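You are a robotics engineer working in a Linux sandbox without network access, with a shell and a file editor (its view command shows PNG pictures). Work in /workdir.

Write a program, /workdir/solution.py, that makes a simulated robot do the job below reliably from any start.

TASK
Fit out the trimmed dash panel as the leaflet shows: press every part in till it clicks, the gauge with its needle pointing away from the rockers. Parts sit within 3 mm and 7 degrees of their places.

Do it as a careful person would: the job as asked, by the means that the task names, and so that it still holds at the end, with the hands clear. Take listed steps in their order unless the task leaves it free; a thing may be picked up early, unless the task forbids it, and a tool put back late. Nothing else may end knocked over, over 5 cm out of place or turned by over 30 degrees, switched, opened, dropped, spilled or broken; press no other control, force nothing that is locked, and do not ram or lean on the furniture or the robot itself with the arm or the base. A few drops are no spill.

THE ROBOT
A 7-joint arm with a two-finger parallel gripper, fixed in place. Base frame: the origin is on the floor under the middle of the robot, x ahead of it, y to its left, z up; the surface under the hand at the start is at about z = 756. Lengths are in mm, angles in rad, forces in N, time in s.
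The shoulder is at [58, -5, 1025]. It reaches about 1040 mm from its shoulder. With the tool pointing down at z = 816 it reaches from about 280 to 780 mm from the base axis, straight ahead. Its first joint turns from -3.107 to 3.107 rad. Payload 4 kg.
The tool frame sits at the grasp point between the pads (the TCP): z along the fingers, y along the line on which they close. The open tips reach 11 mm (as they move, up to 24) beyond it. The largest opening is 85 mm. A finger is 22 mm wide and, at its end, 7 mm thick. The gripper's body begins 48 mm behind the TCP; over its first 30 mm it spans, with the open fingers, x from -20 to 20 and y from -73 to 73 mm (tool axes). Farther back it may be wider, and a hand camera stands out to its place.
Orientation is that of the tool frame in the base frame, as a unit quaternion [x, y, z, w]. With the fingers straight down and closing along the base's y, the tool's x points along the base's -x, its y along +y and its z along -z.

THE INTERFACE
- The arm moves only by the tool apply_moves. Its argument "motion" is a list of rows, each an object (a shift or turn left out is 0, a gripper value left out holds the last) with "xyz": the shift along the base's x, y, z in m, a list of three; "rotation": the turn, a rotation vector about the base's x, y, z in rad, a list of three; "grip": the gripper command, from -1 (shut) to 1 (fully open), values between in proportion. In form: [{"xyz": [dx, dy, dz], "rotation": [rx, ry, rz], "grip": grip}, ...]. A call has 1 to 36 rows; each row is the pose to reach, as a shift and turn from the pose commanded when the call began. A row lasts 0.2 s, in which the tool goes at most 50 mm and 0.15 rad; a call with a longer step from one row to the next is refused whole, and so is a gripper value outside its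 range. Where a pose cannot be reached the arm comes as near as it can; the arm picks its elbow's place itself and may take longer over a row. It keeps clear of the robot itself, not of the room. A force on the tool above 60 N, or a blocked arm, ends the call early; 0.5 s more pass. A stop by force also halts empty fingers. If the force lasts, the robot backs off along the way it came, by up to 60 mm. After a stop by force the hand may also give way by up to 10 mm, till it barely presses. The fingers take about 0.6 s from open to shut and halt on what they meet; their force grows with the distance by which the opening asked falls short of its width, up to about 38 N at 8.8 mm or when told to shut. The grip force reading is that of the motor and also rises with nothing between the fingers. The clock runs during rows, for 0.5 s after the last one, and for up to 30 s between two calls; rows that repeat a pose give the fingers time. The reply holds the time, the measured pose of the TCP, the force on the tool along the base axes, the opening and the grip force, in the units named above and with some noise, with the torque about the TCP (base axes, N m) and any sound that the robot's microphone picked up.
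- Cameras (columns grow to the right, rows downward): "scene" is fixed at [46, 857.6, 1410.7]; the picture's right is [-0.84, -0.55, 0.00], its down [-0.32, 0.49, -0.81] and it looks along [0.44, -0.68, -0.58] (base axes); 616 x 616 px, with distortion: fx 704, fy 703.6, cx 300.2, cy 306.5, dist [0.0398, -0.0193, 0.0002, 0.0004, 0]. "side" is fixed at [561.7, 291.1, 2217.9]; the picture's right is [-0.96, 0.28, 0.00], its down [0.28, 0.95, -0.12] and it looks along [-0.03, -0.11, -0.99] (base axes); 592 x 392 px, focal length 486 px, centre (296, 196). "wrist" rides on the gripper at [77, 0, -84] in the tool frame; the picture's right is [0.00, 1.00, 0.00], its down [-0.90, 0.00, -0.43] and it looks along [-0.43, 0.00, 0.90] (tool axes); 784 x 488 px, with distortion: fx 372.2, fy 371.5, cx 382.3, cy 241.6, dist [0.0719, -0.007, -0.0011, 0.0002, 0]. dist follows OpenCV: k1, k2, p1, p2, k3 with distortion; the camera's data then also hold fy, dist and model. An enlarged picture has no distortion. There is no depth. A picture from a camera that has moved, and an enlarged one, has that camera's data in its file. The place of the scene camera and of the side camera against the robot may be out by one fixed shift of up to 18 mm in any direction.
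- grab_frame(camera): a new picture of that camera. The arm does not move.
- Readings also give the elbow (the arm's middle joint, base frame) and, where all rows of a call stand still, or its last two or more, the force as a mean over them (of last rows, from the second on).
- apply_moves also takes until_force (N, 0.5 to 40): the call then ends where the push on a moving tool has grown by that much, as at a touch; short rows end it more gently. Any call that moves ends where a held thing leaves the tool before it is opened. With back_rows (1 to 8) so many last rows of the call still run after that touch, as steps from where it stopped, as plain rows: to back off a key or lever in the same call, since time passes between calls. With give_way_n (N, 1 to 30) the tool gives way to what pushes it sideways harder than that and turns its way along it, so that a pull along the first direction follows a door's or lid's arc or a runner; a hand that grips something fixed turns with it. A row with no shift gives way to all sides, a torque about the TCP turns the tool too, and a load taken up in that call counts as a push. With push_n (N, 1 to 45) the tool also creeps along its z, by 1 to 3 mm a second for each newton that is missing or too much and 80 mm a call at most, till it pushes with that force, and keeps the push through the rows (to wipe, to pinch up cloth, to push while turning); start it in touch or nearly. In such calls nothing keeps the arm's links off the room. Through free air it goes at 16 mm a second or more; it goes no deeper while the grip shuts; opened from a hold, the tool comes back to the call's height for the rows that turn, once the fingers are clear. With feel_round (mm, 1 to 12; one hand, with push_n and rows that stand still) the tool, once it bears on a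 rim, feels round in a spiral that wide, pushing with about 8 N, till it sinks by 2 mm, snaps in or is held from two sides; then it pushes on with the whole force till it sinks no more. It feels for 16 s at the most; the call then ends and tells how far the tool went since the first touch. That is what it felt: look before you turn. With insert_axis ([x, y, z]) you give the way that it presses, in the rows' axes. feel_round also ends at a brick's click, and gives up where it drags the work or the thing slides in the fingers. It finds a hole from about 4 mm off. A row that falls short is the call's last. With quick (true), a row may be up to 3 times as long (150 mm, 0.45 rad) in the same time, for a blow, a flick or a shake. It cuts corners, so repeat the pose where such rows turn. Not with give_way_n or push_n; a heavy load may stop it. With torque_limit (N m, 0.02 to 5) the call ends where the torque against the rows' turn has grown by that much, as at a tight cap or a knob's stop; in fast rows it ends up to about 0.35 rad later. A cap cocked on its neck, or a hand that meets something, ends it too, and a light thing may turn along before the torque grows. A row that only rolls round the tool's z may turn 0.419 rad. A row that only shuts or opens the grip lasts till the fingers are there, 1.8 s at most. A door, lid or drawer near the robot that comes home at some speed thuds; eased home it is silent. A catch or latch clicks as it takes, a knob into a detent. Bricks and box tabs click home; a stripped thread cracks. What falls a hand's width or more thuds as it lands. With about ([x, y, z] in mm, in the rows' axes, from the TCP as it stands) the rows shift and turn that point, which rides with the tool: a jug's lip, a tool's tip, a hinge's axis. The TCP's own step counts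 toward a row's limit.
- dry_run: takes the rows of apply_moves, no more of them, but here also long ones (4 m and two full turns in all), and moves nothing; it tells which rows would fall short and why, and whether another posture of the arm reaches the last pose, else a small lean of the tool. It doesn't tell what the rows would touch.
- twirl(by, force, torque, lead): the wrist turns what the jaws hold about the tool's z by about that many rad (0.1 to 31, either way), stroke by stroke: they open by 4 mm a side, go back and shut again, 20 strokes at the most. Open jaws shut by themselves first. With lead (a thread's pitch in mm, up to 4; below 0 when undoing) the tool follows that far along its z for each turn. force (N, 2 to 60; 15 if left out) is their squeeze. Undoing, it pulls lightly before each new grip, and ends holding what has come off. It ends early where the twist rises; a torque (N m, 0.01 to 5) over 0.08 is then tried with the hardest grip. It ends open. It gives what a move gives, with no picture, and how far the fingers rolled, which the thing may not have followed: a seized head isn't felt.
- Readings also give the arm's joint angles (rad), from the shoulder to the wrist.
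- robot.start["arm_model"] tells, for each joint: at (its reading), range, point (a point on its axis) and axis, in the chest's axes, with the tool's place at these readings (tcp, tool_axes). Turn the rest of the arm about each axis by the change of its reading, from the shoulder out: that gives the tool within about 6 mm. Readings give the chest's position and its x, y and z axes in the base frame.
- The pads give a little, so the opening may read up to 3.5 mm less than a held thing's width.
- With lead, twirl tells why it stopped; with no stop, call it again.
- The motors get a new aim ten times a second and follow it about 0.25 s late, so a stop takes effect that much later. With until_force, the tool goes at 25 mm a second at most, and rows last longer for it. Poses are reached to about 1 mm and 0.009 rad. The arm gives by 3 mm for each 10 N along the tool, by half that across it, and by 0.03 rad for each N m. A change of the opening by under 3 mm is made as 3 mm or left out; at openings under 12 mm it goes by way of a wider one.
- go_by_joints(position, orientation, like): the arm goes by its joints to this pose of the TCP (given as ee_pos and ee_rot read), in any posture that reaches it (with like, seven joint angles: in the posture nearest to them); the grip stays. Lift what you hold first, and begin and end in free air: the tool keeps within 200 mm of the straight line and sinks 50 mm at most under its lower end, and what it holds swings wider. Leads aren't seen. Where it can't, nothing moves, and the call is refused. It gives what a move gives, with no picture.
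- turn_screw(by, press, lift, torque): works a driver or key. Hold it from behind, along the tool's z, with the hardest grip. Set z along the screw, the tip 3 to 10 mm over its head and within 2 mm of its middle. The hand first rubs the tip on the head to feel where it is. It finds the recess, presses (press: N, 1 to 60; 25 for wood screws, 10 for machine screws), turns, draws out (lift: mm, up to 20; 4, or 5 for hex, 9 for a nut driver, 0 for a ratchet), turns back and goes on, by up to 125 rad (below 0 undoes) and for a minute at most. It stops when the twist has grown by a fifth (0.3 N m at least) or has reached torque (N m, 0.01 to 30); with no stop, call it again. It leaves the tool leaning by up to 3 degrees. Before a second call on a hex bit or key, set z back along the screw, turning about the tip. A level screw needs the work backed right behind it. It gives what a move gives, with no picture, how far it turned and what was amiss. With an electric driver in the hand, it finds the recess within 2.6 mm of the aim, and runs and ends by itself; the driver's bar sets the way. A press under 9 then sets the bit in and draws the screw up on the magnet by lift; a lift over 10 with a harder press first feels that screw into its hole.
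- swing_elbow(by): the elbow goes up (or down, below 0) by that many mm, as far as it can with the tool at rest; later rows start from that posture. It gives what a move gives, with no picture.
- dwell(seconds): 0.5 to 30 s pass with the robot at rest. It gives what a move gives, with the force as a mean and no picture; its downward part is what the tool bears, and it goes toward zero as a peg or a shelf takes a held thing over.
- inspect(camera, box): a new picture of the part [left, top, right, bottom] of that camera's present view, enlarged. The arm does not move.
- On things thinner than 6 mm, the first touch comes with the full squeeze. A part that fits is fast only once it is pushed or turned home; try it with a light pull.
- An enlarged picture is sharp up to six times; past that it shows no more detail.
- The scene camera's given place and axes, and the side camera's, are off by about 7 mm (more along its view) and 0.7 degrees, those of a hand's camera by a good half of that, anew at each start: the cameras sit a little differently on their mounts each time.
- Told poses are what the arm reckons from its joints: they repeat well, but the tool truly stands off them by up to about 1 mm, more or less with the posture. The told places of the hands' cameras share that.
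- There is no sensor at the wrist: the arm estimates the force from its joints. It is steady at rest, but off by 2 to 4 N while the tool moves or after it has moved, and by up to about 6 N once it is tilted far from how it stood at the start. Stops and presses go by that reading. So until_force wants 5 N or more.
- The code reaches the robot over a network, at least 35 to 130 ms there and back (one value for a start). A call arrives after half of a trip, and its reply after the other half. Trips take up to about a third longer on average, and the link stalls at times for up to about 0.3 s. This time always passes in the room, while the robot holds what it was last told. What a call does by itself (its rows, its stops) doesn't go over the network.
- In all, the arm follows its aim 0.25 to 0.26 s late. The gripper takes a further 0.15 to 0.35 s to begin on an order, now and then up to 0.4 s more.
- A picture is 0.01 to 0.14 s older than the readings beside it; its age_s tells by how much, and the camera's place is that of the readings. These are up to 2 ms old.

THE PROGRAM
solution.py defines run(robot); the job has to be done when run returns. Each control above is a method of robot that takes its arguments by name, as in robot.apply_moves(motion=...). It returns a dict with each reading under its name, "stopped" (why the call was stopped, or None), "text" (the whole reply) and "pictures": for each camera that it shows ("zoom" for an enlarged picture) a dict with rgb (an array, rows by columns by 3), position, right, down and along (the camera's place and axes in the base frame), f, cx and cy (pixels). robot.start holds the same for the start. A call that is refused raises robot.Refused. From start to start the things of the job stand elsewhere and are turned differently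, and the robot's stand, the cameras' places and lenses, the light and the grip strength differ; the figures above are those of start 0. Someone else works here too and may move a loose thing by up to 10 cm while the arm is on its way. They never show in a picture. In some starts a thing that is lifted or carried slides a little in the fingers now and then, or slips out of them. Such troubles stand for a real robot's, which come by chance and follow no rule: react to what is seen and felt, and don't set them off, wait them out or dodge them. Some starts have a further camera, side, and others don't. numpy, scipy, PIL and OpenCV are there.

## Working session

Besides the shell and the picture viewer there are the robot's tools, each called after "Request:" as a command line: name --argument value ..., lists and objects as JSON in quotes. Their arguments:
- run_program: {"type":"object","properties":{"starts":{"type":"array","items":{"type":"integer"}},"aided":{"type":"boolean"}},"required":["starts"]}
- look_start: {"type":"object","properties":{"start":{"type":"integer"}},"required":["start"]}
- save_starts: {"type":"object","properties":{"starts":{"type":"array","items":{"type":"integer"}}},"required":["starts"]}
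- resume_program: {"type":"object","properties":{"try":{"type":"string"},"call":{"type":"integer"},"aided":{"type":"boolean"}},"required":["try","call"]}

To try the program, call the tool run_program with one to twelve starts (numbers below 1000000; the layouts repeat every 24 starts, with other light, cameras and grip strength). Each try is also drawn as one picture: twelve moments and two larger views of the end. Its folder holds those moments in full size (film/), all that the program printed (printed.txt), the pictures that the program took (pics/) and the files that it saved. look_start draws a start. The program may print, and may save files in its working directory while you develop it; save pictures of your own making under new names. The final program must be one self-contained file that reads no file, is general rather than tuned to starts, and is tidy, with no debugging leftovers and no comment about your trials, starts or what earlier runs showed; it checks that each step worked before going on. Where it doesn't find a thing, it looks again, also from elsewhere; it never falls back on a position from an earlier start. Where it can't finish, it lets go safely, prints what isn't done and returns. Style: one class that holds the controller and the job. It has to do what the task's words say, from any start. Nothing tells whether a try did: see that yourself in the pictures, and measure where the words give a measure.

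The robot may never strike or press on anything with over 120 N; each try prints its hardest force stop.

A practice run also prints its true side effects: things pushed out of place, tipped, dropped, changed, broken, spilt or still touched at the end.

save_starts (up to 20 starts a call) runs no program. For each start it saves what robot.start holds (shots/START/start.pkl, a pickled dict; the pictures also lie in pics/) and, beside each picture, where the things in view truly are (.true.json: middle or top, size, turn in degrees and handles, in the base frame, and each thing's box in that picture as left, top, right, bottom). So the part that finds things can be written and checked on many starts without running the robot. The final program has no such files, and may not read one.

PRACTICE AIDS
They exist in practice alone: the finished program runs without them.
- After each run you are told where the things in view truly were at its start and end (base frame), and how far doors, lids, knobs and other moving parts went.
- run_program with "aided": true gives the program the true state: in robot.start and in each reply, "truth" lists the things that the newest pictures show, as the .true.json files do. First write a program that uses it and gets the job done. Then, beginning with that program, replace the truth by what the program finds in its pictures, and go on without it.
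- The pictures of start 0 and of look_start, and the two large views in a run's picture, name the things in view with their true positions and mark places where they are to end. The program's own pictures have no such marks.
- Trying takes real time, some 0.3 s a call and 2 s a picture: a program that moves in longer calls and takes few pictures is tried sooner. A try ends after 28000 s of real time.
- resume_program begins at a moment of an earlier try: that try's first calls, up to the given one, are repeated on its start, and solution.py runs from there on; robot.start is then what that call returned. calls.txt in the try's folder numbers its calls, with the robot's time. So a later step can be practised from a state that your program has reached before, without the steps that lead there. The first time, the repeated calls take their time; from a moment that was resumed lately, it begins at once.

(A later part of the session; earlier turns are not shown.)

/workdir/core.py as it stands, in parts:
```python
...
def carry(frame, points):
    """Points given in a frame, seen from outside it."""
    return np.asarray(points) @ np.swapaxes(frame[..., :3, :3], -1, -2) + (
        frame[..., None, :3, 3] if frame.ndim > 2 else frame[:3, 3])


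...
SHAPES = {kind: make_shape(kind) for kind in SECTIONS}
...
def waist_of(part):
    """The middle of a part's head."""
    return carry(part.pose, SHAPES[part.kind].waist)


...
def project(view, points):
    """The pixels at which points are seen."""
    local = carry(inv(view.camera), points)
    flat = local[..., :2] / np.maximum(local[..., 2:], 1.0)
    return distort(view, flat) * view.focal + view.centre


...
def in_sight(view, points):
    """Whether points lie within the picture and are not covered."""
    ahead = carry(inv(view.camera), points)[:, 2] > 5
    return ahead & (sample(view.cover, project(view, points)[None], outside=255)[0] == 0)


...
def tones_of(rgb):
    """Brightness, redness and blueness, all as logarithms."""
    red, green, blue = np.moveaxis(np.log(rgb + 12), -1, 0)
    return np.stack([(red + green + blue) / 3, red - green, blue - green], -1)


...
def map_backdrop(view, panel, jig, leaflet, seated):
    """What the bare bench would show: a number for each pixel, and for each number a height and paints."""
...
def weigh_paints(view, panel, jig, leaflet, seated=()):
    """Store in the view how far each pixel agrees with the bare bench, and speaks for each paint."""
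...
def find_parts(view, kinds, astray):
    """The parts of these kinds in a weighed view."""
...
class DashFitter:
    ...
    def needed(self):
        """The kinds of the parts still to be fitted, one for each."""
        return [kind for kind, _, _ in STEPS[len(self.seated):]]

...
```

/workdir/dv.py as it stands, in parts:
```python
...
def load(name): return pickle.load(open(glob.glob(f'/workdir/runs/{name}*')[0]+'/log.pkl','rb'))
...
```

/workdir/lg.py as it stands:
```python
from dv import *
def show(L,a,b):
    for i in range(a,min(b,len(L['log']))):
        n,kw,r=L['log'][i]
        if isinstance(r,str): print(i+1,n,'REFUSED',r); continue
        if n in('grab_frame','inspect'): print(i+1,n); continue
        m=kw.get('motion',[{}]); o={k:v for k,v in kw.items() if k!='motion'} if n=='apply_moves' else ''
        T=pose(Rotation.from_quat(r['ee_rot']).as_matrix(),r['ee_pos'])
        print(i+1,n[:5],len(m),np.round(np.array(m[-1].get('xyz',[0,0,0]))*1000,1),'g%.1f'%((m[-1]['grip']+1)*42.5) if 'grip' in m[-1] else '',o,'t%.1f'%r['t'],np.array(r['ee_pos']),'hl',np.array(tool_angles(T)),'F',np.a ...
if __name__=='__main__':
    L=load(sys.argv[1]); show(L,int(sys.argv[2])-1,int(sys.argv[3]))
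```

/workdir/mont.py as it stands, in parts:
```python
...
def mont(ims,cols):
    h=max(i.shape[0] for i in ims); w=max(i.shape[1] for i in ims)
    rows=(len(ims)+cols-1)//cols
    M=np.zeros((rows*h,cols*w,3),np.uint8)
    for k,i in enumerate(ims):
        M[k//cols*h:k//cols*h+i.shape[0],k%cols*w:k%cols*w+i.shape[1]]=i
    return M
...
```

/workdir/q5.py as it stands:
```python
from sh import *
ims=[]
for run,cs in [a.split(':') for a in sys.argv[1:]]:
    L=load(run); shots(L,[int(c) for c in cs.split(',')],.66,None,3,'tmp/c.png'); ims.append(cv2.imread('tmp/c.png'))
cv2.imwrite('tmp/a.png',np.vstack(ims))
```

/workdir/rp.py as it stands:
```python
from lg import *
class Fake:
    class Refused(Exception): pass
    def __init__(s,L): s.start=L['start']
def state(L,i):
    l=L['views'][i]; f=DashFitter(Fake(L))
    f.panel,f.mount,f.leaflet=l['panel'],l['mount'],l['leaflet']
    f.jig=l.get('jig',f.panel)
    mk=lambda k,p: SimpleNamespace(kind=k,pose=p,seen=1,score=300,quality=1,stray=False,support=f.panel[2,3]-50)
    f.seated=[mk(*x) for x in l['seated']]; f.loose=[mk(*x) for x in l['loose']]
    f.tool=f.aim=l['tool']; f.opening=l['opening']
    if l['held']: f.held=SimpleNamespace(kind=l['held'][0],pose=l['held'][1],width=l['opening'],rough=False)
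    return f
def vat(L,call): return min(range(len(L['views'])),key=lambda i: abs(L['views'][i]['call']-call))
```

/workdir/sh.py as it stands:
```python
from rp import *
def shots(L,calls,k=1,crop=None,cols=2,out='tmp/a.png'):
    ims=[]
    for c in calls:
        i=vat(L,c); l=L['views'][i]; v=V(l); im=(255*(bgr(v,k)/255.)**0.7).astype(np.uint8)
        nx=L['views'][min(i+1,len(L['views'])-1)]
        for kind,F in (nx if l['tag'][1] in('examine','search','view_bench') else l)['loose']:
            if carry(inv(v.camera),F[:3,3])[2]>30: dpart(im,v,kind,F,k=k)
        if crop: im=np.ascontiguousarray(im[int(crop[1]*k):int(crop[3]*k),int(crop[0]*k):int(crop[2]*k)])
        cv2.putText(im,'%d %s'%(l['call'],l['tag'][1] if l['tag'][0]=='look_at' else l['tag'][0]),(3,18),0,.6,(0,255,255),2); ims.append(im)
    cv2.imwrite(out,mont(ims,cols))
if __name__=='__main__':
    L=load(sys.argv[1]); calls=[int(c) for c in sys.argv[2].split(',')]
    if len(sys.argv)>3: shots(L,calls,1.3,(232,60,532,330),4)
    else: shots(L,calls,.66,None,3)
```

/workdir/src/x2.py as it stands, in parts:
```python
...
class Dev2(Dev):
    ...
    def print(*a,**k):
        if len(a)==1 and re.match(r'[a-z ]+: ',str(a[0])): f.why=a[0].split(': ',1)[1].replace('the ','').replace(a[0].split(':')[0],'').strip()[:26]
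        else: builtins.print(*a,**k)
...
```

View /workdir/tmp/a.png

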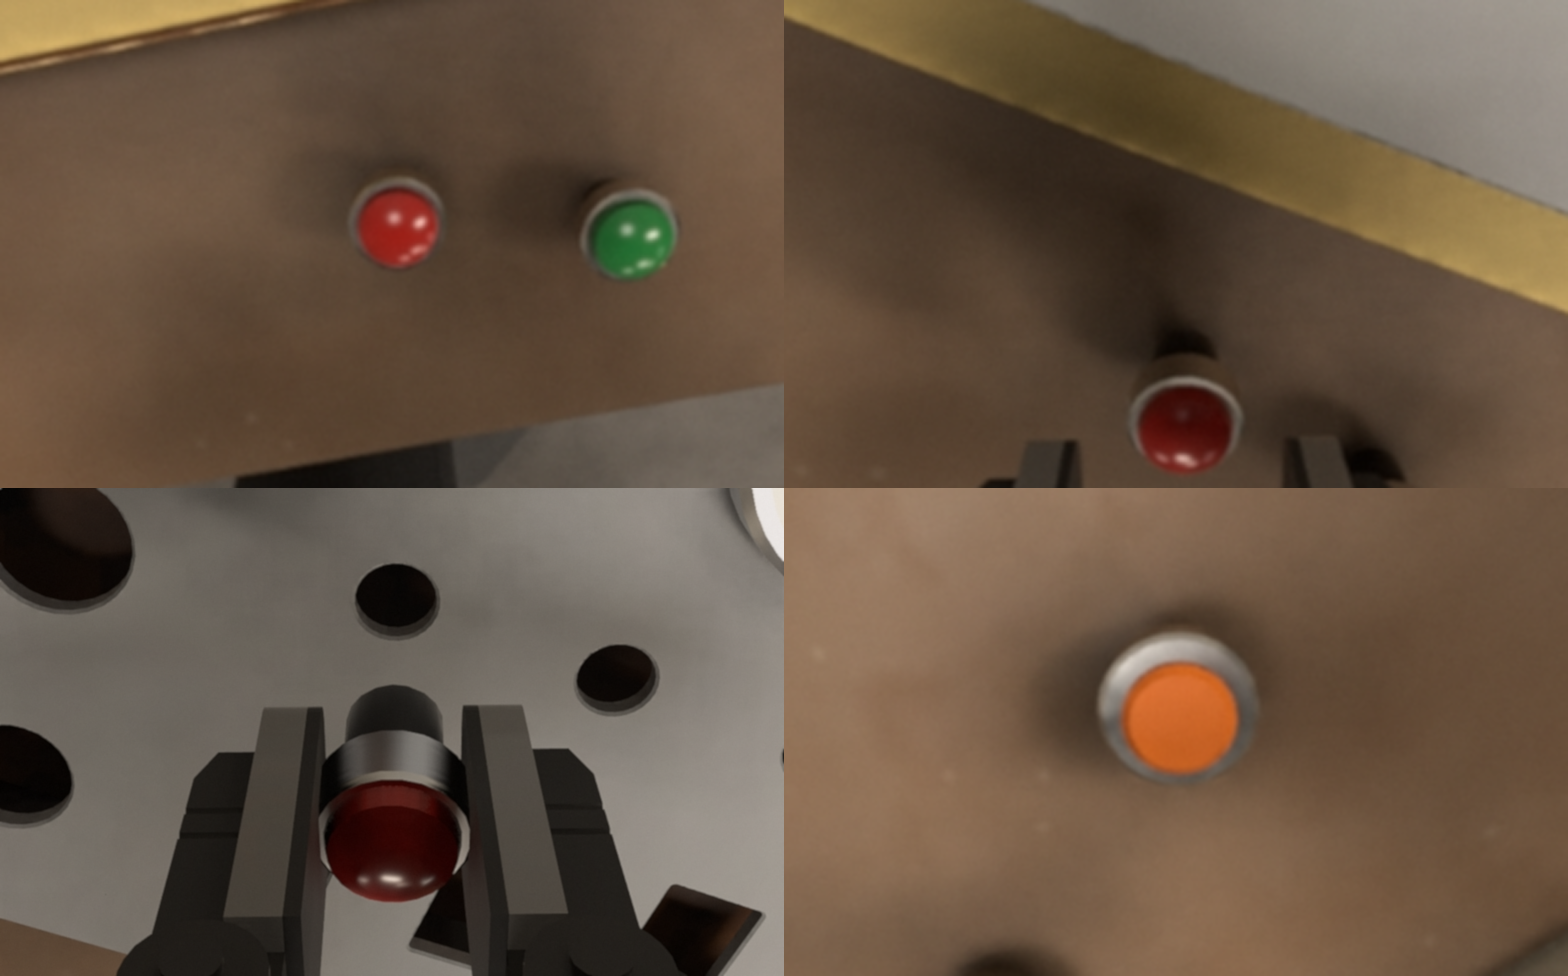

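```bash
cd /workdir && cat > r2.py <<'E'
from rp import *
L=load('019_start15')
for cs in ((725,727,730),(760,762,764),(826,828,831)):
    ii=[vat(L,c) for c in cs]; f=state(L,ii[0]); nx=L['views'][ii[-1]+1]
    print([L['views'][i]['call'] for i in ii],'loose after',[(k,carry(inv(f.panel),carry(F,SHAPES[k].waist)).round(0),F[2,2].round(1)) for k,F in nx['loose']])
    print('  truth',[(t['name'],carry(inv(f.panel),t['centre']).round(0),t['tilt']) for t in L['views'][ii[-1]]['truth'] if 'clip' in t['name']])
L=load('019_start19')
for l in L['views']:
    if 640<=l['call']<=692: print(l['call'],l['tag'][:2],[(k,carry(inv(l['panel']),carry(F,SHAPES[k].waist)).round(0),F[2,2].round(1)) for k,F in l['loose']],[(carry(inv(l['panel']),t['centre']).round(0),t['tilt']) for t in l['truth'] if 'clip' in t['name'] and t['centre'][2]<775])
E
python r2.py; python q5.py 019_start19:643,645,647 019_start19:649,651,657 019_start19:659,661,690
```

```text
[725, 728, 730] loose after [('clip', array([122.,  73.,   9.]), np.float64(0.3)), ('clip', array([276.,  -0., -42.]), np.float64(0.0)), ('clip', array([143.,  79.,   4.]), np.float64(1.0))]
  truth [('white push clip', array([-143.,   79.,   -2.]), 0), ('white push clip', array([125.,  67.,  12.]), 180), ('white push clip', array([143.,  79.,  -2.]), 0), ('white push clip', array([280.,  -3., -41.]), 90)]
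[759, 762, 764] loose after [('clip', array([122.,  73.,   9.]), np.float64(0.3)), ('clip', array([277.,  -1., -41.]), np.float64(0.3)), ('clip', array([143.,  79.,   4.]), np.float64(1.0))]
  truth [('white push clip', array([-143.,   79.,   -2.]), 0), ('white push clip', array([125.,  67.,  12.]), 180), ('white push clip', array([143.,  79.,  -2.]), 0), ('white push clip', array([269.,   0., -42.]), 70)]
[826, 829, 831] loose after [('clip', array([ 57., -82.,   9.]), np.float64(0.3)), ('clip', array([ 18., -82.,   8.]), np.float64(0.0)), ('clip', array([ -1., -78.,   9.]), np.float64(0.3)), ('clip', array([-73., -35.,   8.]), np.float64(0.0)), ('clip', array([ -5., -38.,   8.]), np.float64(0.0)), ('clip', array([-143.,  -78.,    4.]), np.float64(1.0))]
  truth [('white push clip', array([-143.,   78.,   -2.]), 0), ('white push clip', array([125.,  66.,  12.]), 180), ('white push clip', array([143.,  79.,  -2.]), 0), ('white push clip', array([-142.,  -77.,   -2.]), 0)]
643 ['look_at', 'examine'] [('clip', array([-184.,  145.,  -33.]), np.float64(1.0))] [(array([-187., -102.,  -39.]), 0)]
645 ['look_at', 'examine'] [('clip', array([  5., 175., -33.]), np.float64(1.0))] [(array([-187., -102.,  -39.]), 0)]
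647 ['look_at', 'examine'] [('clip', array([150., 200., -33.]), np.float64(1.0)), ('clip', array([167., 202., -33.]), np.float64(1.0))] [(array([-187., -102.,  -39.]), 0)]
649 ['look_at', 'search'] [] [(array([-187., -102.,  -39.]), 0)]
651 ['look_at', 'search'] [] [(array([-187., -102.,  -39.]), 0)]
653 ['look_at', 'examine_stray'] [('clip', array([182., 205., -42.]), np.float64(0.0)), ('clip', array([160., 202., -41.]), np.float64(0.3))] [(array([-187., -102.,  -39.]), 0)]
655 ['look_at', 'examine_stray'] [] [(array([-187., -102.,  -39.]), 0)]
657 ['look_at', 'examine_stray'] [] [(array([-187., -102.,  -39.]), 0)]
659 ['look_at', 'search'] [] [(array([-187., -102.,  -39.]), 0)]
661 ['look_at', 'view_bench'] [] [(array([-187., -102.,  -39.]), 0)]
663 ['look_at', 'examine_stray'] [('clip', array([ 56., -79.,   9.]), np.float64(0.3)), ('clip', array([ 20., -79.,   9.]), np.float64(0.3)), ('clip', array([98., -0.,  9.]), np.float64(0.3))] [(array([-187., -102.,  -39.]), 0)]
666 ['look_at', 'examine_stray'] [('clip', array([ 56., -79.,   9.]), np.float64(0.3)), ('clip', array([ 20., -79.,   9.]), np.float64(0.3)), ('clip', array([98., -0.,  9.]), np.float64(0.3))] [(array([-187., -102.,  -39.]), 0)]
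669 ['look_at', 'examine_stray'] [('clip', array([ 56., -79.,   9.]), np.float64(0.3)), ('clip', array([ 20., -79.,   9.]), np.float64(0.3)), ('clip', array([98., -0.,  9.]), np.float64(0.3))] [(array([-187., -102.,  -39.]), 0)]
671 ['look_at', 'examine_stray'] [('clip', array([ 56., -79.,   9.]), np.float64(0.3)), ('clip', array([ 20., -79.,   9.]), np.float64(0.3)), ('clip', array([116.,   8.,   8.]), np.float64(0.0)), ('clip', array([103.,   3.,   9.]), np.float64(0.3))] [(array([-187., -102.,  -39.]), 0)]
674 ['look_at', 'examine_stray'] [('clip', array([ 56., -79.,   9.]), np.float64(0.3)), ('clip', array([ 18., -84.,   9.]), np.float64(0.3)), ('clip', array([ 72., -78.,   9.]), np.float64(0.3)), ('clip', array([-26., -79.,   9.]), np.float64(0.3)), ('clip', array([-33., -67.,   9.]), np.float64(0.3)), ('clip', array([ -5., -73.,   8.]), np.float64(0.0))] [(array([-187., -102.,  -39.]), 0)]
676 ['look_at', 'examine_stray'] [('clip', array([ 18., -84.,   9.]), np.float64(0.3)), ('clip', array([-26., -79.,   9.]), np.float64(0.3)), ('clip', array([-33., -67.,   9.]), np.float64(0.3)), ('clip', array([ -5., -73.,   8.]), np.float64(0.0)), ('clip', array([ 58., -88.,   9.]), np.float64(0.3)), ('clip', array([ 35., -82.,   8.]), np.float64(0.0))] [(array([-187., -102.,  -39.]), 0)]
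678 ['look_at', 'examine_stray'] [('clip', array([-26., -79.,   9.]), np.float64(0.3)), ('clip', array([-33., -67.,   9.]), np.float64(0.3)), ('clip', array([ -5., -73.,   8.]), np.float64(0.0)), ('clip', array([ 55., -82.,   8.]), np.float64(0.0))] [(array([-187., -102.,  -39.]), 0)]
681 ['look_at', 'examine_stray'] [('clip', array([ 39., -43.,   9.]), np.float64(0.3)), ('clip', array([-27., -85.,   8.]), np.float64(0.0)), ('clip', array([ -1., -57.,   9.]), np.float64(0.3)), ('clip', array([  7., -83.,   8.]), np.float64(0.0)), ('clip', array([ 55., -34.,   9.]), np.float64(0.3)), ('clip', array([-28., -38.,   9.]), np.float64(0.3)), ('clip', array([-41., -76.,   8.]), np.float64(0.0))] [(array([-187., -102.,  -39.]), 0)]
683 ['look_at', 'examine_stray'] [('clip', array([ -1., -57.,   9.]), np.float64(0.3)), ('clip', array([-28., -38.,   9.]), np.float64(0.3)), ('clip', array([ 74., -40.,   9.]), np.float64(0.3)), ('clip', array([-38., -67.,   9.]), np.float64(0.3)), ('clip', array([  8., -38.,   8.]), np.float64(0.0)), ('clip', array([ 34., -45.,   8.]), np.float64(0.0)), ('clip', array([-64., -86.,   9.]), np.float64(0.3)), ('clip', array([-30., -81.,   8.]), np.float64(0.0))] [(array([-187., -102.,  -39.]), 0)]
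685 ['look_at', 'examine_stray'] [('clip', array([ -1., -57.,   9.]), np.float64(0.3)), ('clip', array([-28., -38.,   9.]), np.float64(0.3)), ('clip', array([-39., -75.,   8.]), np.float64(0.0)), ('clip', array([ 12., -33.,   8.]), np.float64(0.0)), ('clip', array([ 38., -40.,   8.]), np.float64(0.0)), ('clip', array([-187.,  -99.,  -33.]), np.float64(1.0)), ('clip', array([-21., -85.,   9.]), np.float64(0.3))] [(array([-187., -102.,  -39.]), 0)]
688 ['look_at', 'examine_stray'] [('clip', array([ -1., -57.,   9.]), np.float64(0.3)), ('clip', array([-39., -75.,   8.]), np.float64(0.0)), ('clip', array([ 12., -33.,   8.]), np.float64(0.0)), ('clip', array([ 38., -40.,   8.]), np.float64(0.0)), ('clip', array([-21., -85.,   9.]), np.float64(0.3)), ('clip', array([-56., -34.,   9.]), np.float64(0.3)), ('clip', array([-28., -38.,   9.]), np.float64(0.3)), ('clip', array([-184.,  -99.,  -45.]), np.float64(-1.0)), ('clip', array([-77., -44.,   9.]), np.float64(0.3))] [(array([-187., -102.,  -39.]), 0)]
690 ['look_at', 'examine_stray'] [('clip', array([ -1., -57.,   9.]), np.float64(0.3)), ('clip', array([-39., -75.,   8.]), np.float64(0.0)), ('clip', array([ 12., -33.,   8.]), np.float64(0.0)), ('clip', array([ 38., -40.,   8.]), np.float64(0.0)), ('clip', array([-21., -85.,   9.]), np.float64(0.3)), ('clip', array([-56., -34.,   9.]), np.float64(0.3)), ('clip', array([-28., -38.,   9.]), np.float64(0.3)), ('clip', array([-77., -44.,   9.]), np.float64(0.3)), ('clip', array([-187., -102.,  -33.]), np.float64(1.0))] [(array([-187., -102.,  -39.]), 0)]
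692 ['confirm', 'confirm'] [('clip', array([ -1., -57.,   9.]), np.float64(0.3)), ('clip', array([-39., -75.,   8.]), np.float64(0.0)), ('clip', array([ 12., -33.,   8.]), np.float64(0.0)), ('clip', array([ 38., -40.,   8.]), np.float64(0.0)), ('clip', array([-28., -38.,   9.]), np.float64(0.3)), ('clip', array([-59., -37.,   9.]), np.float64(0.3)), ('clip', array([-46., -40.,   9.]), np.float64(0.3)), ('clip', array([-83., -49.,   8.]), np.float64(0.0)), ('clip', array([-186., -102.,  -33.]), np.float64(1.0))] [(array([-187., -102.,  -39.]), 0)]
```

View /workdir/tmp/a.png

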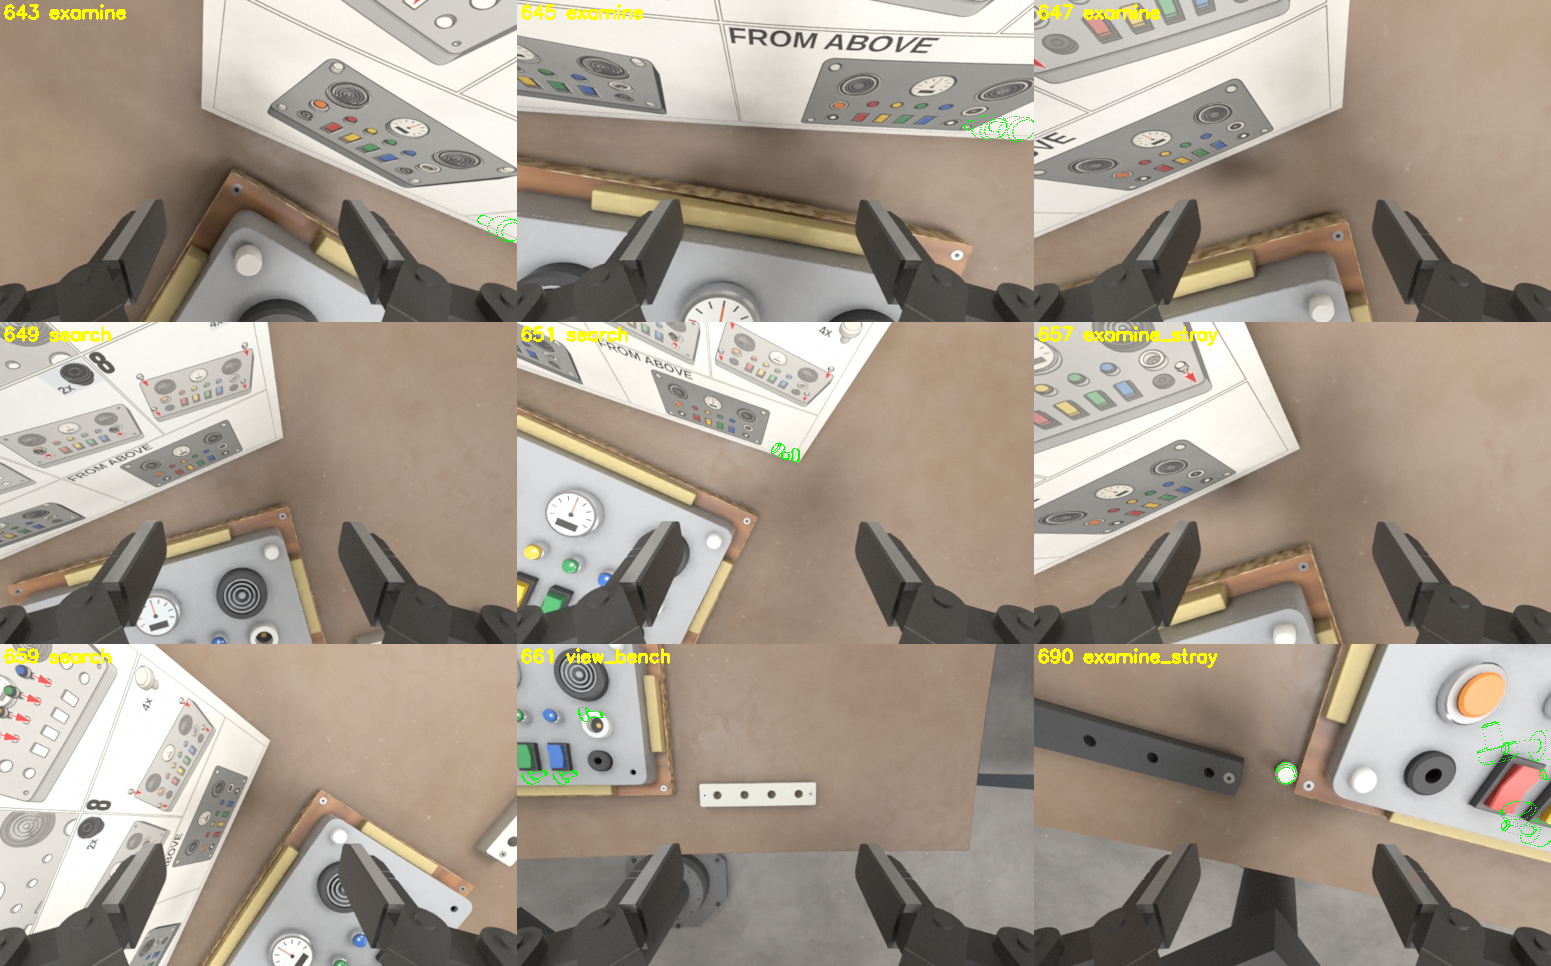

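```bash
cd /workdir && cat q1.py; cat > r3.py <<'E'
from rp import *
ims=[]
for a in sys.argv[1:]:
    run,cs=a.split(':'); L=load(run)
    for c in cs.split(','):
        i=vat(L,int(c)); f=state(L,i); v=V(L['views'][i]); weigh_paints(v,f.panel,f.jig,f.leaflet,f.seated)
        kind=f.needed()[0]; ps=find_parts(v,sorted(set(f.needed())),[kind])
        print(run,c,[(p.kind,carry(inv(f.panel),waist_of(p)).round(0).tolist(),round(float(p.score)),round(float(p.quality),2),round(float(p.seen),1)) for p in ps])
        e=v.evidence['white']; ev=np.dstack([v.bare*120,np.clip(e,0,1)*255,np.clip(v.evidence['black'],0,1)*255]).astype(np.uint8)
        ims+=[cv2.resize(x,None,fx=.9,fy=.9,interpolation=cv2.INTER_AREA) for x in (bgr(v),ev)]
cv2.imwrite('tmp/a.png',mont(ims,2))
E
python r3.py 019_start19:669 019_start15:803,725
```

```text
from rp import *
run=sys.argv[1]; L=load(run); ims=[]
for c in map(int,sys.argv[2].split(',')):
    i=vat(L,c); l=L['views'][i]; f=state(L,i); f.astray=f.needed()[:1]; v=V(l)
    weigh_paints(v,f.panel,f.jig,f.leaflet,f.seated)
    import core
    old=core.explain_blob
    def eb(view,blob,kinds,astray):
        g=old(view,blob,kinds,astray); r,cc=np.nonzero(blob)
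        print(c,'blob',int(cc.mean()),int(r.mean()),len(r),[(x.kind,round(float(x.score)),round(float(x.quality),2),round(float(x.seen),2),round(x.pose[2,2],1),round(x.support)) for x in g[:2]]); return g
    core.explain_blob=eb
    ps=core.find_parts(v,sorted(set(f.needed())),f.astray); core.explain_blob=old
    ev=np.max(list(v.evidence.values()),0)
    im=bgr(v); 
    for p in ps: dpart(im,v,p.kind,p.pose)
    ims+=[im,np.dstack([np.clip(x*255,0,255).astype(np.uint8) for x in (v.bare*.6,ev,v.evidence['black'])])]
cv2.imwrite('tmp/a.png',mont(ims,2))
019_start19 669 [('clip', [116.0, 8.0, 8.0], 32, 0.15, 1.0), ('clip', [103.0, 3.0, 9.0], 30, 0.14, 1.0)]
019_start15 803 [('clip', [-7.0, -83.0, 8.0], 119, 0.51, 1.0), ('clip', [-12.0, -84.0, 9.0], 99, 0.42, 1.0), ('clip', [0.0, -71.0, 8.0], 101, 0.47, 1.0), ('clip', [1.0, -69.0, 8.0], 88, 0.41, 1.0), ('clip', [-0.0, -65.0, 8.0], 78, 0.36, 1.0), ('clip', [1.0, -63.0, 8.0], 71, 0.33, 1.0), ('clip', [-1.0, -60.0, 8.0], 68, 0.31, 1.0), ('clip', [-1.0, -57.0, 8.0], 65, 0.3, 1.0), ('clip', [-0.0, -53.0, 8.0], 58, 0.27, 1.0), ('clip', [0.0, -50.0, 8.0], 42, 0.19, 1.0), ('clip', [5.0, -74.0, 8.0], 52, 0.25, 1.0)]
019_start15 725 [('clip', [131.0, 65.0, 8.0], 56, 0.25, 1.0), ('clip', [135.0, 43.0, 9.0], 40, 0.18, 1.0), ('clip', [139.0, 65.0, 8.0], 52, 0.23, 1.0)]
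```

View /workdir/tmp/a.png

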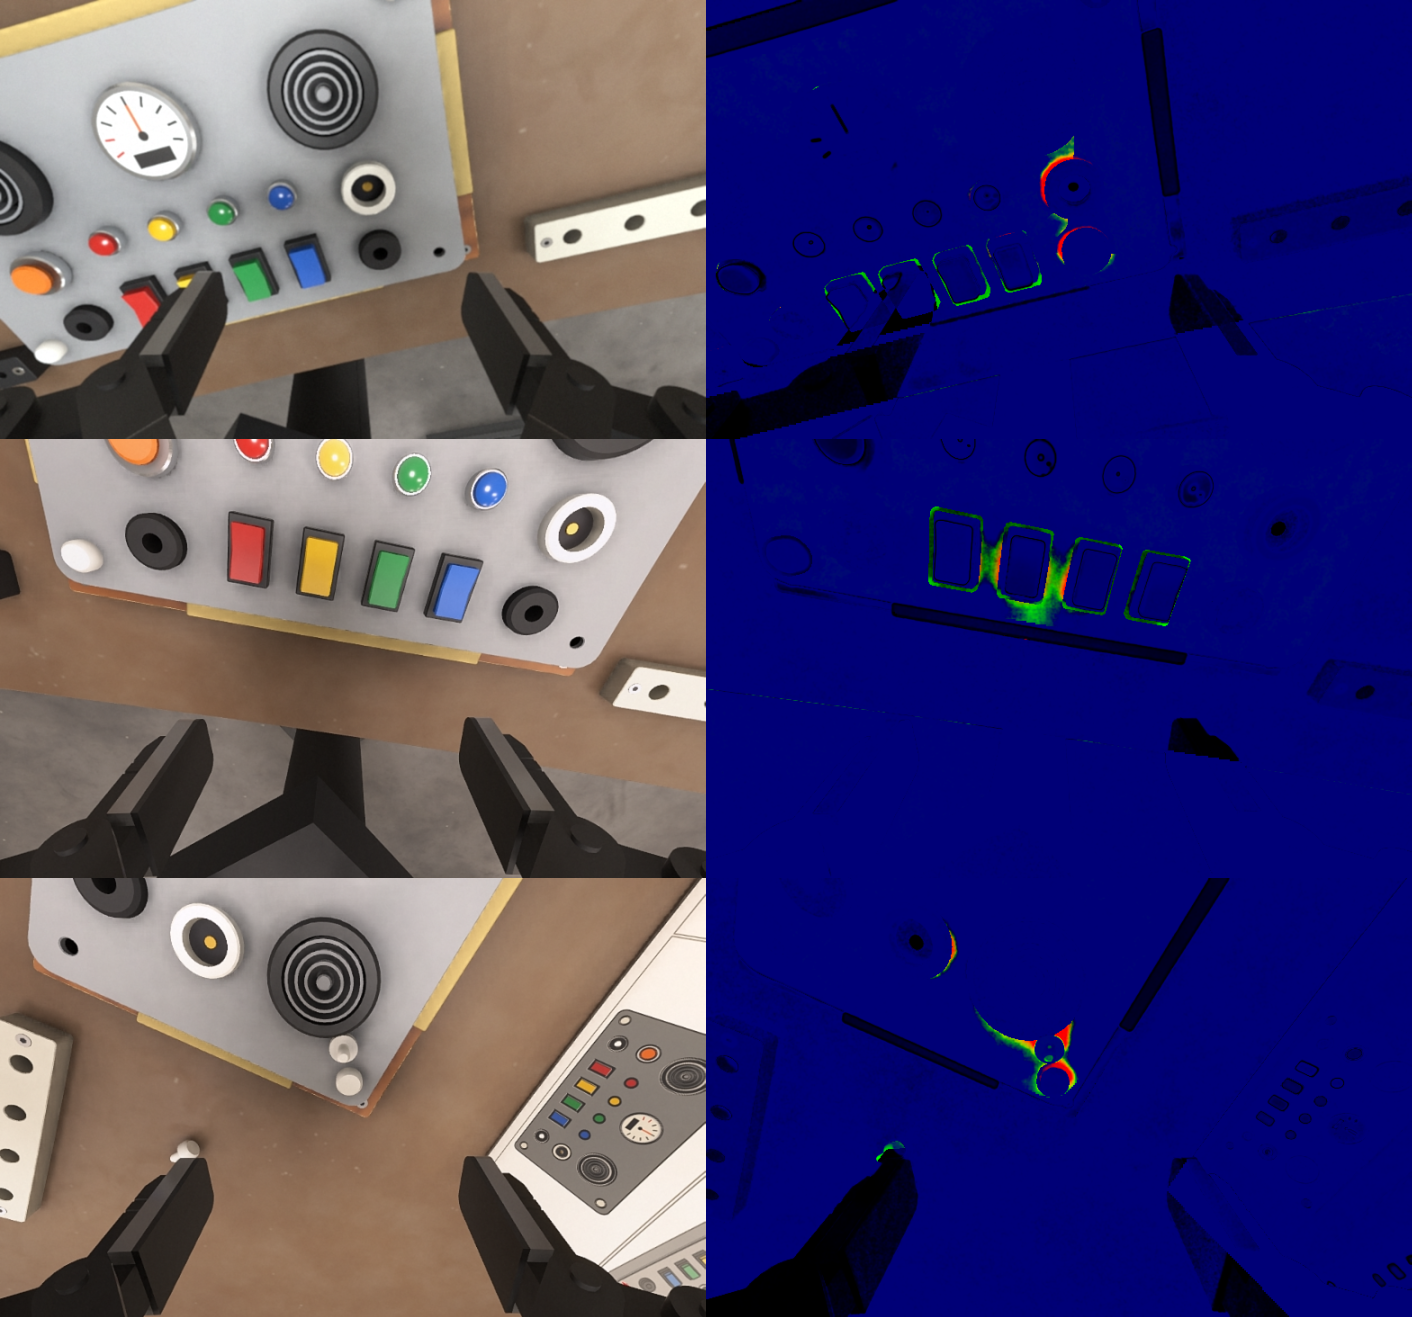

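```bash
cd /workdir && cat > r4.py <<'E'
from rp import *
import os
pos=[];neg=[]
for d in sorted(glob.glob('runs/*_start*')):
    if d[5:8]<'009' or not os.path.exists(d+'/log.pkl'): continue
    L=pickle.load(open(d+'/log.pkl','rb')); P=[];N=[]
    for i,l in enumerate(L['views']):
        if len(l['seated'])<15 or l['tag'][0]!='look_at' or l['held'] or not l.get('truth') or 'jig' not in l: continue
        v=V(l); T=[(carry(inv(l['panel']),t['centre']),t) for t in l['truth'] if 'clip' in t['name']]
        T=[t for c,t in T if c[2]>2 and abs(c[0])<160 and abs(c[1])<95 and not(abs(abs(c[0])-143)<4 and abs(abs(c[1])-78)<4) and in_sight(v,np.array([t['centre']],float))[0]]
        if T: P.append((d[5:],l,T))
        elif in_sight(v,carry(l['panel'],[(0,-58,0),(0,0,0)])).any(): N.append((d[5:],l,[]))
    print(d,len(P),len(N),{tuple(np.round(carry(inv(l['panel']),t['centre'])/5)*5) for _,l,T in P for t in T})
    pos+=P[::max(1,len(P)//6)]; neg+=N[::max(1,len(N)//3)]
pickle.dump((pos,neg),open('tmp/clips.pkl','wb')); print(len(pos),len(neg))
E
python r4.py
```

```text
Traceback (most recent call last):
  File "/workdir/r4.py", line 7, in <module>
    for i,l in enumerate(L['views']):
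                         ~^^^^^^^^^
TypeError: list indices must be integers or slices, not str
```

```bash
cd /workdir && sed -i "s/d\[5:8\]<'009'/d[5:8]<'012'/" r4.py && python r4.py
```

```text
runs/012_start1 0 0 set()
runs/012_start2 0 0 set()
runs/012_start3 0 0 set()
runs/012_start4 0 0 set()
runs/012_start5 0 0 set()
runs/012_start6 0 0 set()
runs/012_start7 0 0 set()
runs/012_start8 0 0 set()
runs/013_start0 0 0 set()
runs/013_start2 0 0 set()
runs/013_start3 0 0 set()
runs/013_start4 0 0 set()
runs/013_start6 0 0 set()
runs/014_start10 0 0 set()
runs/014_start9 0 0 set()
runs/016_start10 0 0 set()
runs/016_start9 0 0 set()
runs/017_start11 0 11 set()
runs/017_start12 0 0 set()
runs/017_start13 0 14 set()
runs/017_start14 0 0 set()
runs/018_start12 0 0 set()
runs/018_start14 0 0 set()
runs/018_start15 0 0 set()
runs/018_start16 0 0 set()
runs/018_start17 0 0 set()
runs/018_start18 0 0 set()
runs/019_start14 0 0 set()
runs/019_start15 40 41 {(np.float64(125.0), np.float64(65.0), np.float64(10.0))}
runs/019_start17 9 10 {(np.float64(-75.0), np.float64(-20.0), np.float64(10.0))}
runs/019_start18 0 0 set()
runs/019_start19 0 19 set()
runs/019_start20 0 6 set()
16 23
```

```bash
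cd /workdir && sed -i "s/ or 'jig' not in l: continue/: continue/; s/P\[::max(1,len(P)\/\/6)\]/P[::max(1,len(P)\/\/10)]/" r4.py && python r4.py | grep -v 'set()' ; cat > r5.py <<'E'
from rp import *
pos,neg=pickle.load(open('tmp/clips.pkl','rb'))
mk=lambda k,p: SimpleNamespace(kind=k,pose=p)
ims=[]; hit=0; ph=[]
for run,l,T in pos+neg:
    v=V(l); weigh_paints(v,l['panel'],l.get('jig',l['panel']),l['leaflet'],[mk(*x) for x in l['seated']])
    ps=[p for p in find_parts(v,['clip'],['clip']) if p.support>l['panel'][2,3]-20 and p.seen>.4]
    good=[p for p in ps if any(norm(waist_of(p)[:2]-t['centre'][:2])<14 for t in T)]; bad=[p for p in ps if not any(p is g for g in good)]
    hit+=bool(good); ph+=[p.quality for p in bad]
    if T or bad: print(run,l['call'],'T' if T else '-','good',[round(float(p.quality),2) for p in good],'bad',[(round(float(p.quality),2),*carry(inv(l['panel']),waist_of(p))[:2].round(0).tolist()) for p in bad][:4])
    if T:
        c=project(v,np.array(T[0]['centre'],float)); ev=np.dstack([v.bare*120,np.clip(v.evidence['white'],0,1)*255,np.clip(v.evidence['black'],0,1)*255]).astype(np.uint8)
        ims+=[cv2.resize(cv2.getRectSubPix(x,(110,110),tuple(c.tolist())),None,fx=1.4,fy=1.4) for x in (bgr(v),ev)]
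print('hits',hit,'of',len(pos),'phantoms',len(ph),'in',len(pos+neg),'views; over .25:',sum(q>.25 for q in ph))
cv2.imwrite('tmp/a.png',mont(ims,10))
E
python r5.py | tail -60 | cut -c1-170
```

```text
runs/019_start15 40 41 {(np.float64(125.0), np.float64(65.0), np.float64(10.0))}
runs/019_start17 9 10 {(np.float64(-75.0), np.float64(-20.0), np.float64(10.0))}
19 25
019_start15 597 T good [] bad []
019_start15 624 T good [0.15] bad [(0.25, 134.0, 55.0)]
019_start15 657 T good [0.3] bad []
019_start15 725 T good [0.25] bad [(0.18, 135.0, 43.0), (0.23, 139.0, 65.0)]
019_start15 740 T good [0.3] bad []
019_start15 764 T good [] bad []
019_start15 805 T good [0.17] bad [(0.59, -2.0, -79.0), (0.57, 11.0, -86.0), (0.48, -5.0, -74.0), (0.25, -2.0, -69.0)]
019_start15 841 T good [0.13] bad []
019_start15 873 T good [0.15] bad [(0.57, -3.0, -81.0), (0.43, -8.0, -83.0), (0.53, 20.0, -86.0), (0.22, 36.0, -78.0)]
019_start15 899 T good [0.36] bad [(0.4, 135.0, 50.0), (0.38, 137.0, 46.0)]
019_start17 626 T good [0.4] bad [(0.58, 37.0, -77.0), (0.47, 29.0, -82.0), (0.35, 38.0, -57.0), (0.5, 44.0, -81.0)]
019_start17 631 T good [0.33] bad [(0.59, 27.0, -87.0), (0.59, 21.0, -87.0), (0.64, 39.0, -78.0), (0.48, 39.0, -74.0)]
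019_start17 633 T good [0.5] bad [(0.23, 37.0, -75.0), (0.14, 42.0, -79.0), (0.15, 28.0, -80.0)]
019_start17 635 T good [] bad [(0.24, -39.0, -76.0), (0.23, -40.0, -35.0), (0.18, 19.0, -80.0), (0.15, -17.0, -81.0)]
019_start17 638 T good [0.24, 0.21] bad [(0.19, -40.0, -72.0), (0.12, -45.0, -78.0), (0.17, -89.0, -5.0)]
019_start17 640 T good [] bad [(0.79, -79.0, -59.0), (0.58, -75.0, -68.0), (0.38, -128.0, -68.0), (0.57, -78.0, -56.0)]
019_start17 642 T good [0.28] bad [(0.47, -55.0, -83.0), (0.23, 32.0, -80.0), (0.37, -41.0, -75.0), (0.23, -77.0, -77.0)]
019_start17 645 T good [0.35] bad [(0.59, -97.0, -85.0), (0.17, -6.0, -78.0), (0.12, -71.0, -34.0), (0.19, 8.0, -84.0)]
019_start17 647 T good [0.57] bad [(0.72, -91.0, -81.0), (0.66, -96.0, -83.0), (0.19, -4.0, -74.0), (0.6, -83.0, -69.0)]
012_start1 369 - good [] bad [(0.1, -7.0, -37.0), (0.31, -150.0, -84.0)]
017_start11 517 - good [] bad [(0.26, -150.0, 68.0)]
017_start11 570 - good [] bad [(0.17, 36.0, -78.0), (0.17, -60.0, -83.0), (0.21, -22.0, -82.0), (0.22, -3.0, -77.0)]
017_start11 608 - good [] bad [(0.22, -5.0, -77.0), (0.21, 33.0, -78.0), (0.17, -41.0, -79.0), (0.18, 47.0, -82.0)]
017_start13 607 - good [] bad [(0.14, -10.0, -29.0)]
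017_start13 672 - good [] bad [(0.25, 15.0, -85.0), (0.22, -19.0, -85.0), (0.17, -70.0, -85.0), (0.15, -53.0, -83.0)]
017_start13 699 - good [] bad [(0.43, 58.0, -80.0), (0.38, -17.0, -79.0), (0.42, 19.0, -83.0), (0.44, 69.0, -80.0)]
017_start13 750 - good [] bad [(0.46, 60.0, -80.0), (0.43, -7.0, -81.0), (0.33, 14.0, -33.0), (0.38, -1.0, -79.0)]
019_start15 720 - good [] bad [(0.61, -147.0, -15.0), (0.26, -6.0, -78.0), (0.3, 33.0, -82.0), (0.3, -81.0, -37.0)]
019_start15 824 - good [] bad [(0.57, -123.0, -77.0), (0.56, -118.0, -80.0), (0.1, 33.0, -36.0), (0.11, -2.0, -36.0)]
019_start15 876 - good [] bad [(0.43, -11.0, -86.0), (0.25, -5.0, -82.0), (0.11, 72.0, -40.0), (0.42, -23.0, -86.0)]
019_start17 540 - good [] bad [(0.15, -25.0, -89.0), (0.15, 12.0, -90.0), (0.15, -41.0, -81.0), (0.14, -8.0, -84.0)]
019_start17 624 - good [] bad [(0.14, 93.0, -81.0)]
019_start19 661 - good [] bad [(0.16, 56.0, -79.0), (0.14, 20.0, -79.0), (0.25, 98.0, -0.0)]
019_start19 678 - good [] bad [(0.57, -21.0, -86.0), (0.52, -39.0, -53.0), (0.46, -1.0, -77.0), (0.39, -39.0, -42.0)]
019_start19 708 - good [] bad [(0.11, -37.0, -36.0), (0.23, -76.0, -53.0), (0.16, 47.0, -89.0), (0.16, -69.0, -82.0)]
019_start20 687 - good [] bad [(0.12, -46.0, -87.0), (0.13, -11.0, -86.0), (0.11, -80.0, -87.0), (0.12, -0.0, -90.0)]
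019_start20 771 - good [] bad [(0.11, 77.0, -35.0)]
hits 15 of 19 phantoms 183 in 44 views; over .25: 90
```

View /workdir/tmp/a.png

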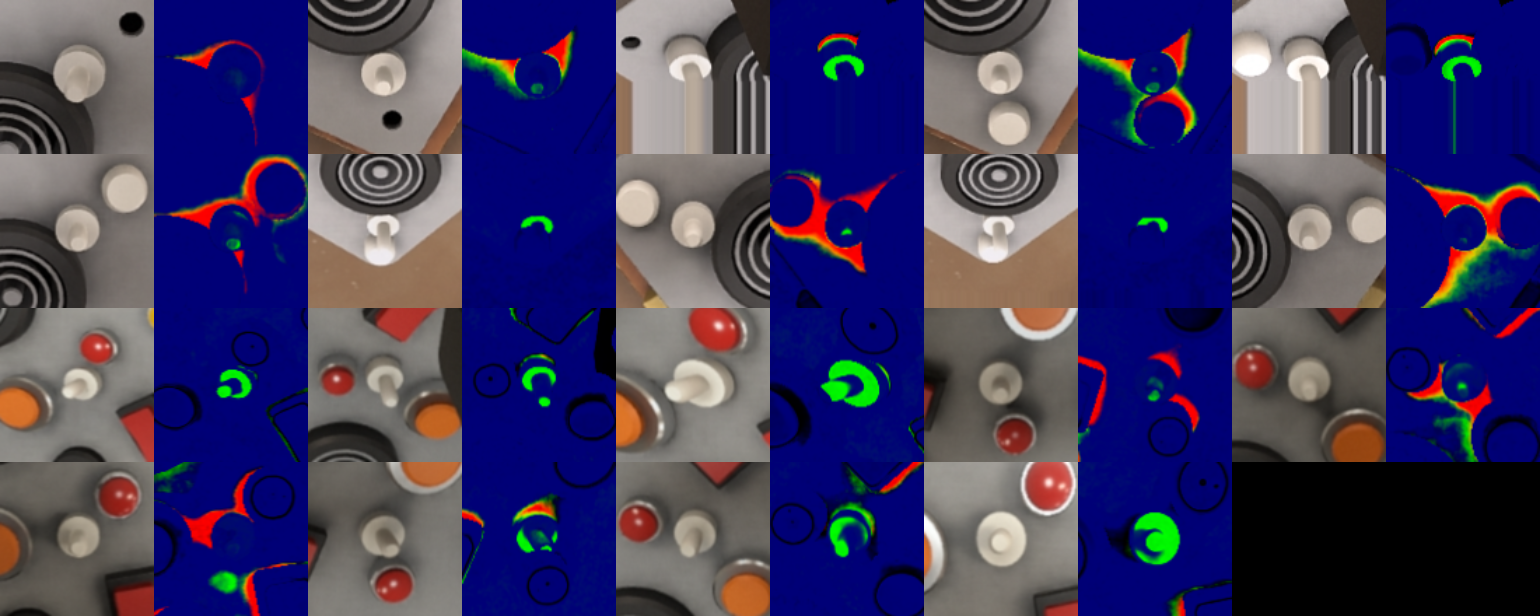

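```bash
cd /workdir && cat > r6.py <<'E'
from rp import *
pos,neg=pickle.load(open('tmp/clips.pkl','rb'))
mk=lambda k,p: SimpleNamespace(kind=k,pose=p)
ims=[]
for run,l,T in (pos[::2]+neg[::4])[:16]:
    v=V(l); nums,surf=map_backdrop(v,l['panel'],l.get('jig',l['panel']),l['leaflet'],[mk(*x) for x in l['seated']])
    on=(v.cover==0)&np.array([p==('grey',) for _,p in surf])[nums]
    t=tones_of(cv2.GaussianBlur(v.rgb,(0,0),1.0)); w=t[...,1]-t[...,2]; w-=np.median(w[on])
    im=np.clip(128+w*1000,0,255).astype(np.uint8)*on
    im=cv2.applyColorMap(im,cv2.COLORMAP_JET)
    if T:
        c=project(v,np.array(T[0]['centre'],float)); cv2.circle(im,tuple(c.astype(int).tolist()),35,(255,255,255),1)
    ims.append(cv2.resize(im,None,fx=.5,fy=.5,interpolation=cv2.INTER_AREA))
cv2.imwrite('tmp/a.png',mont(ims,4))
E
python r6.py
```

```text
(no output)
```

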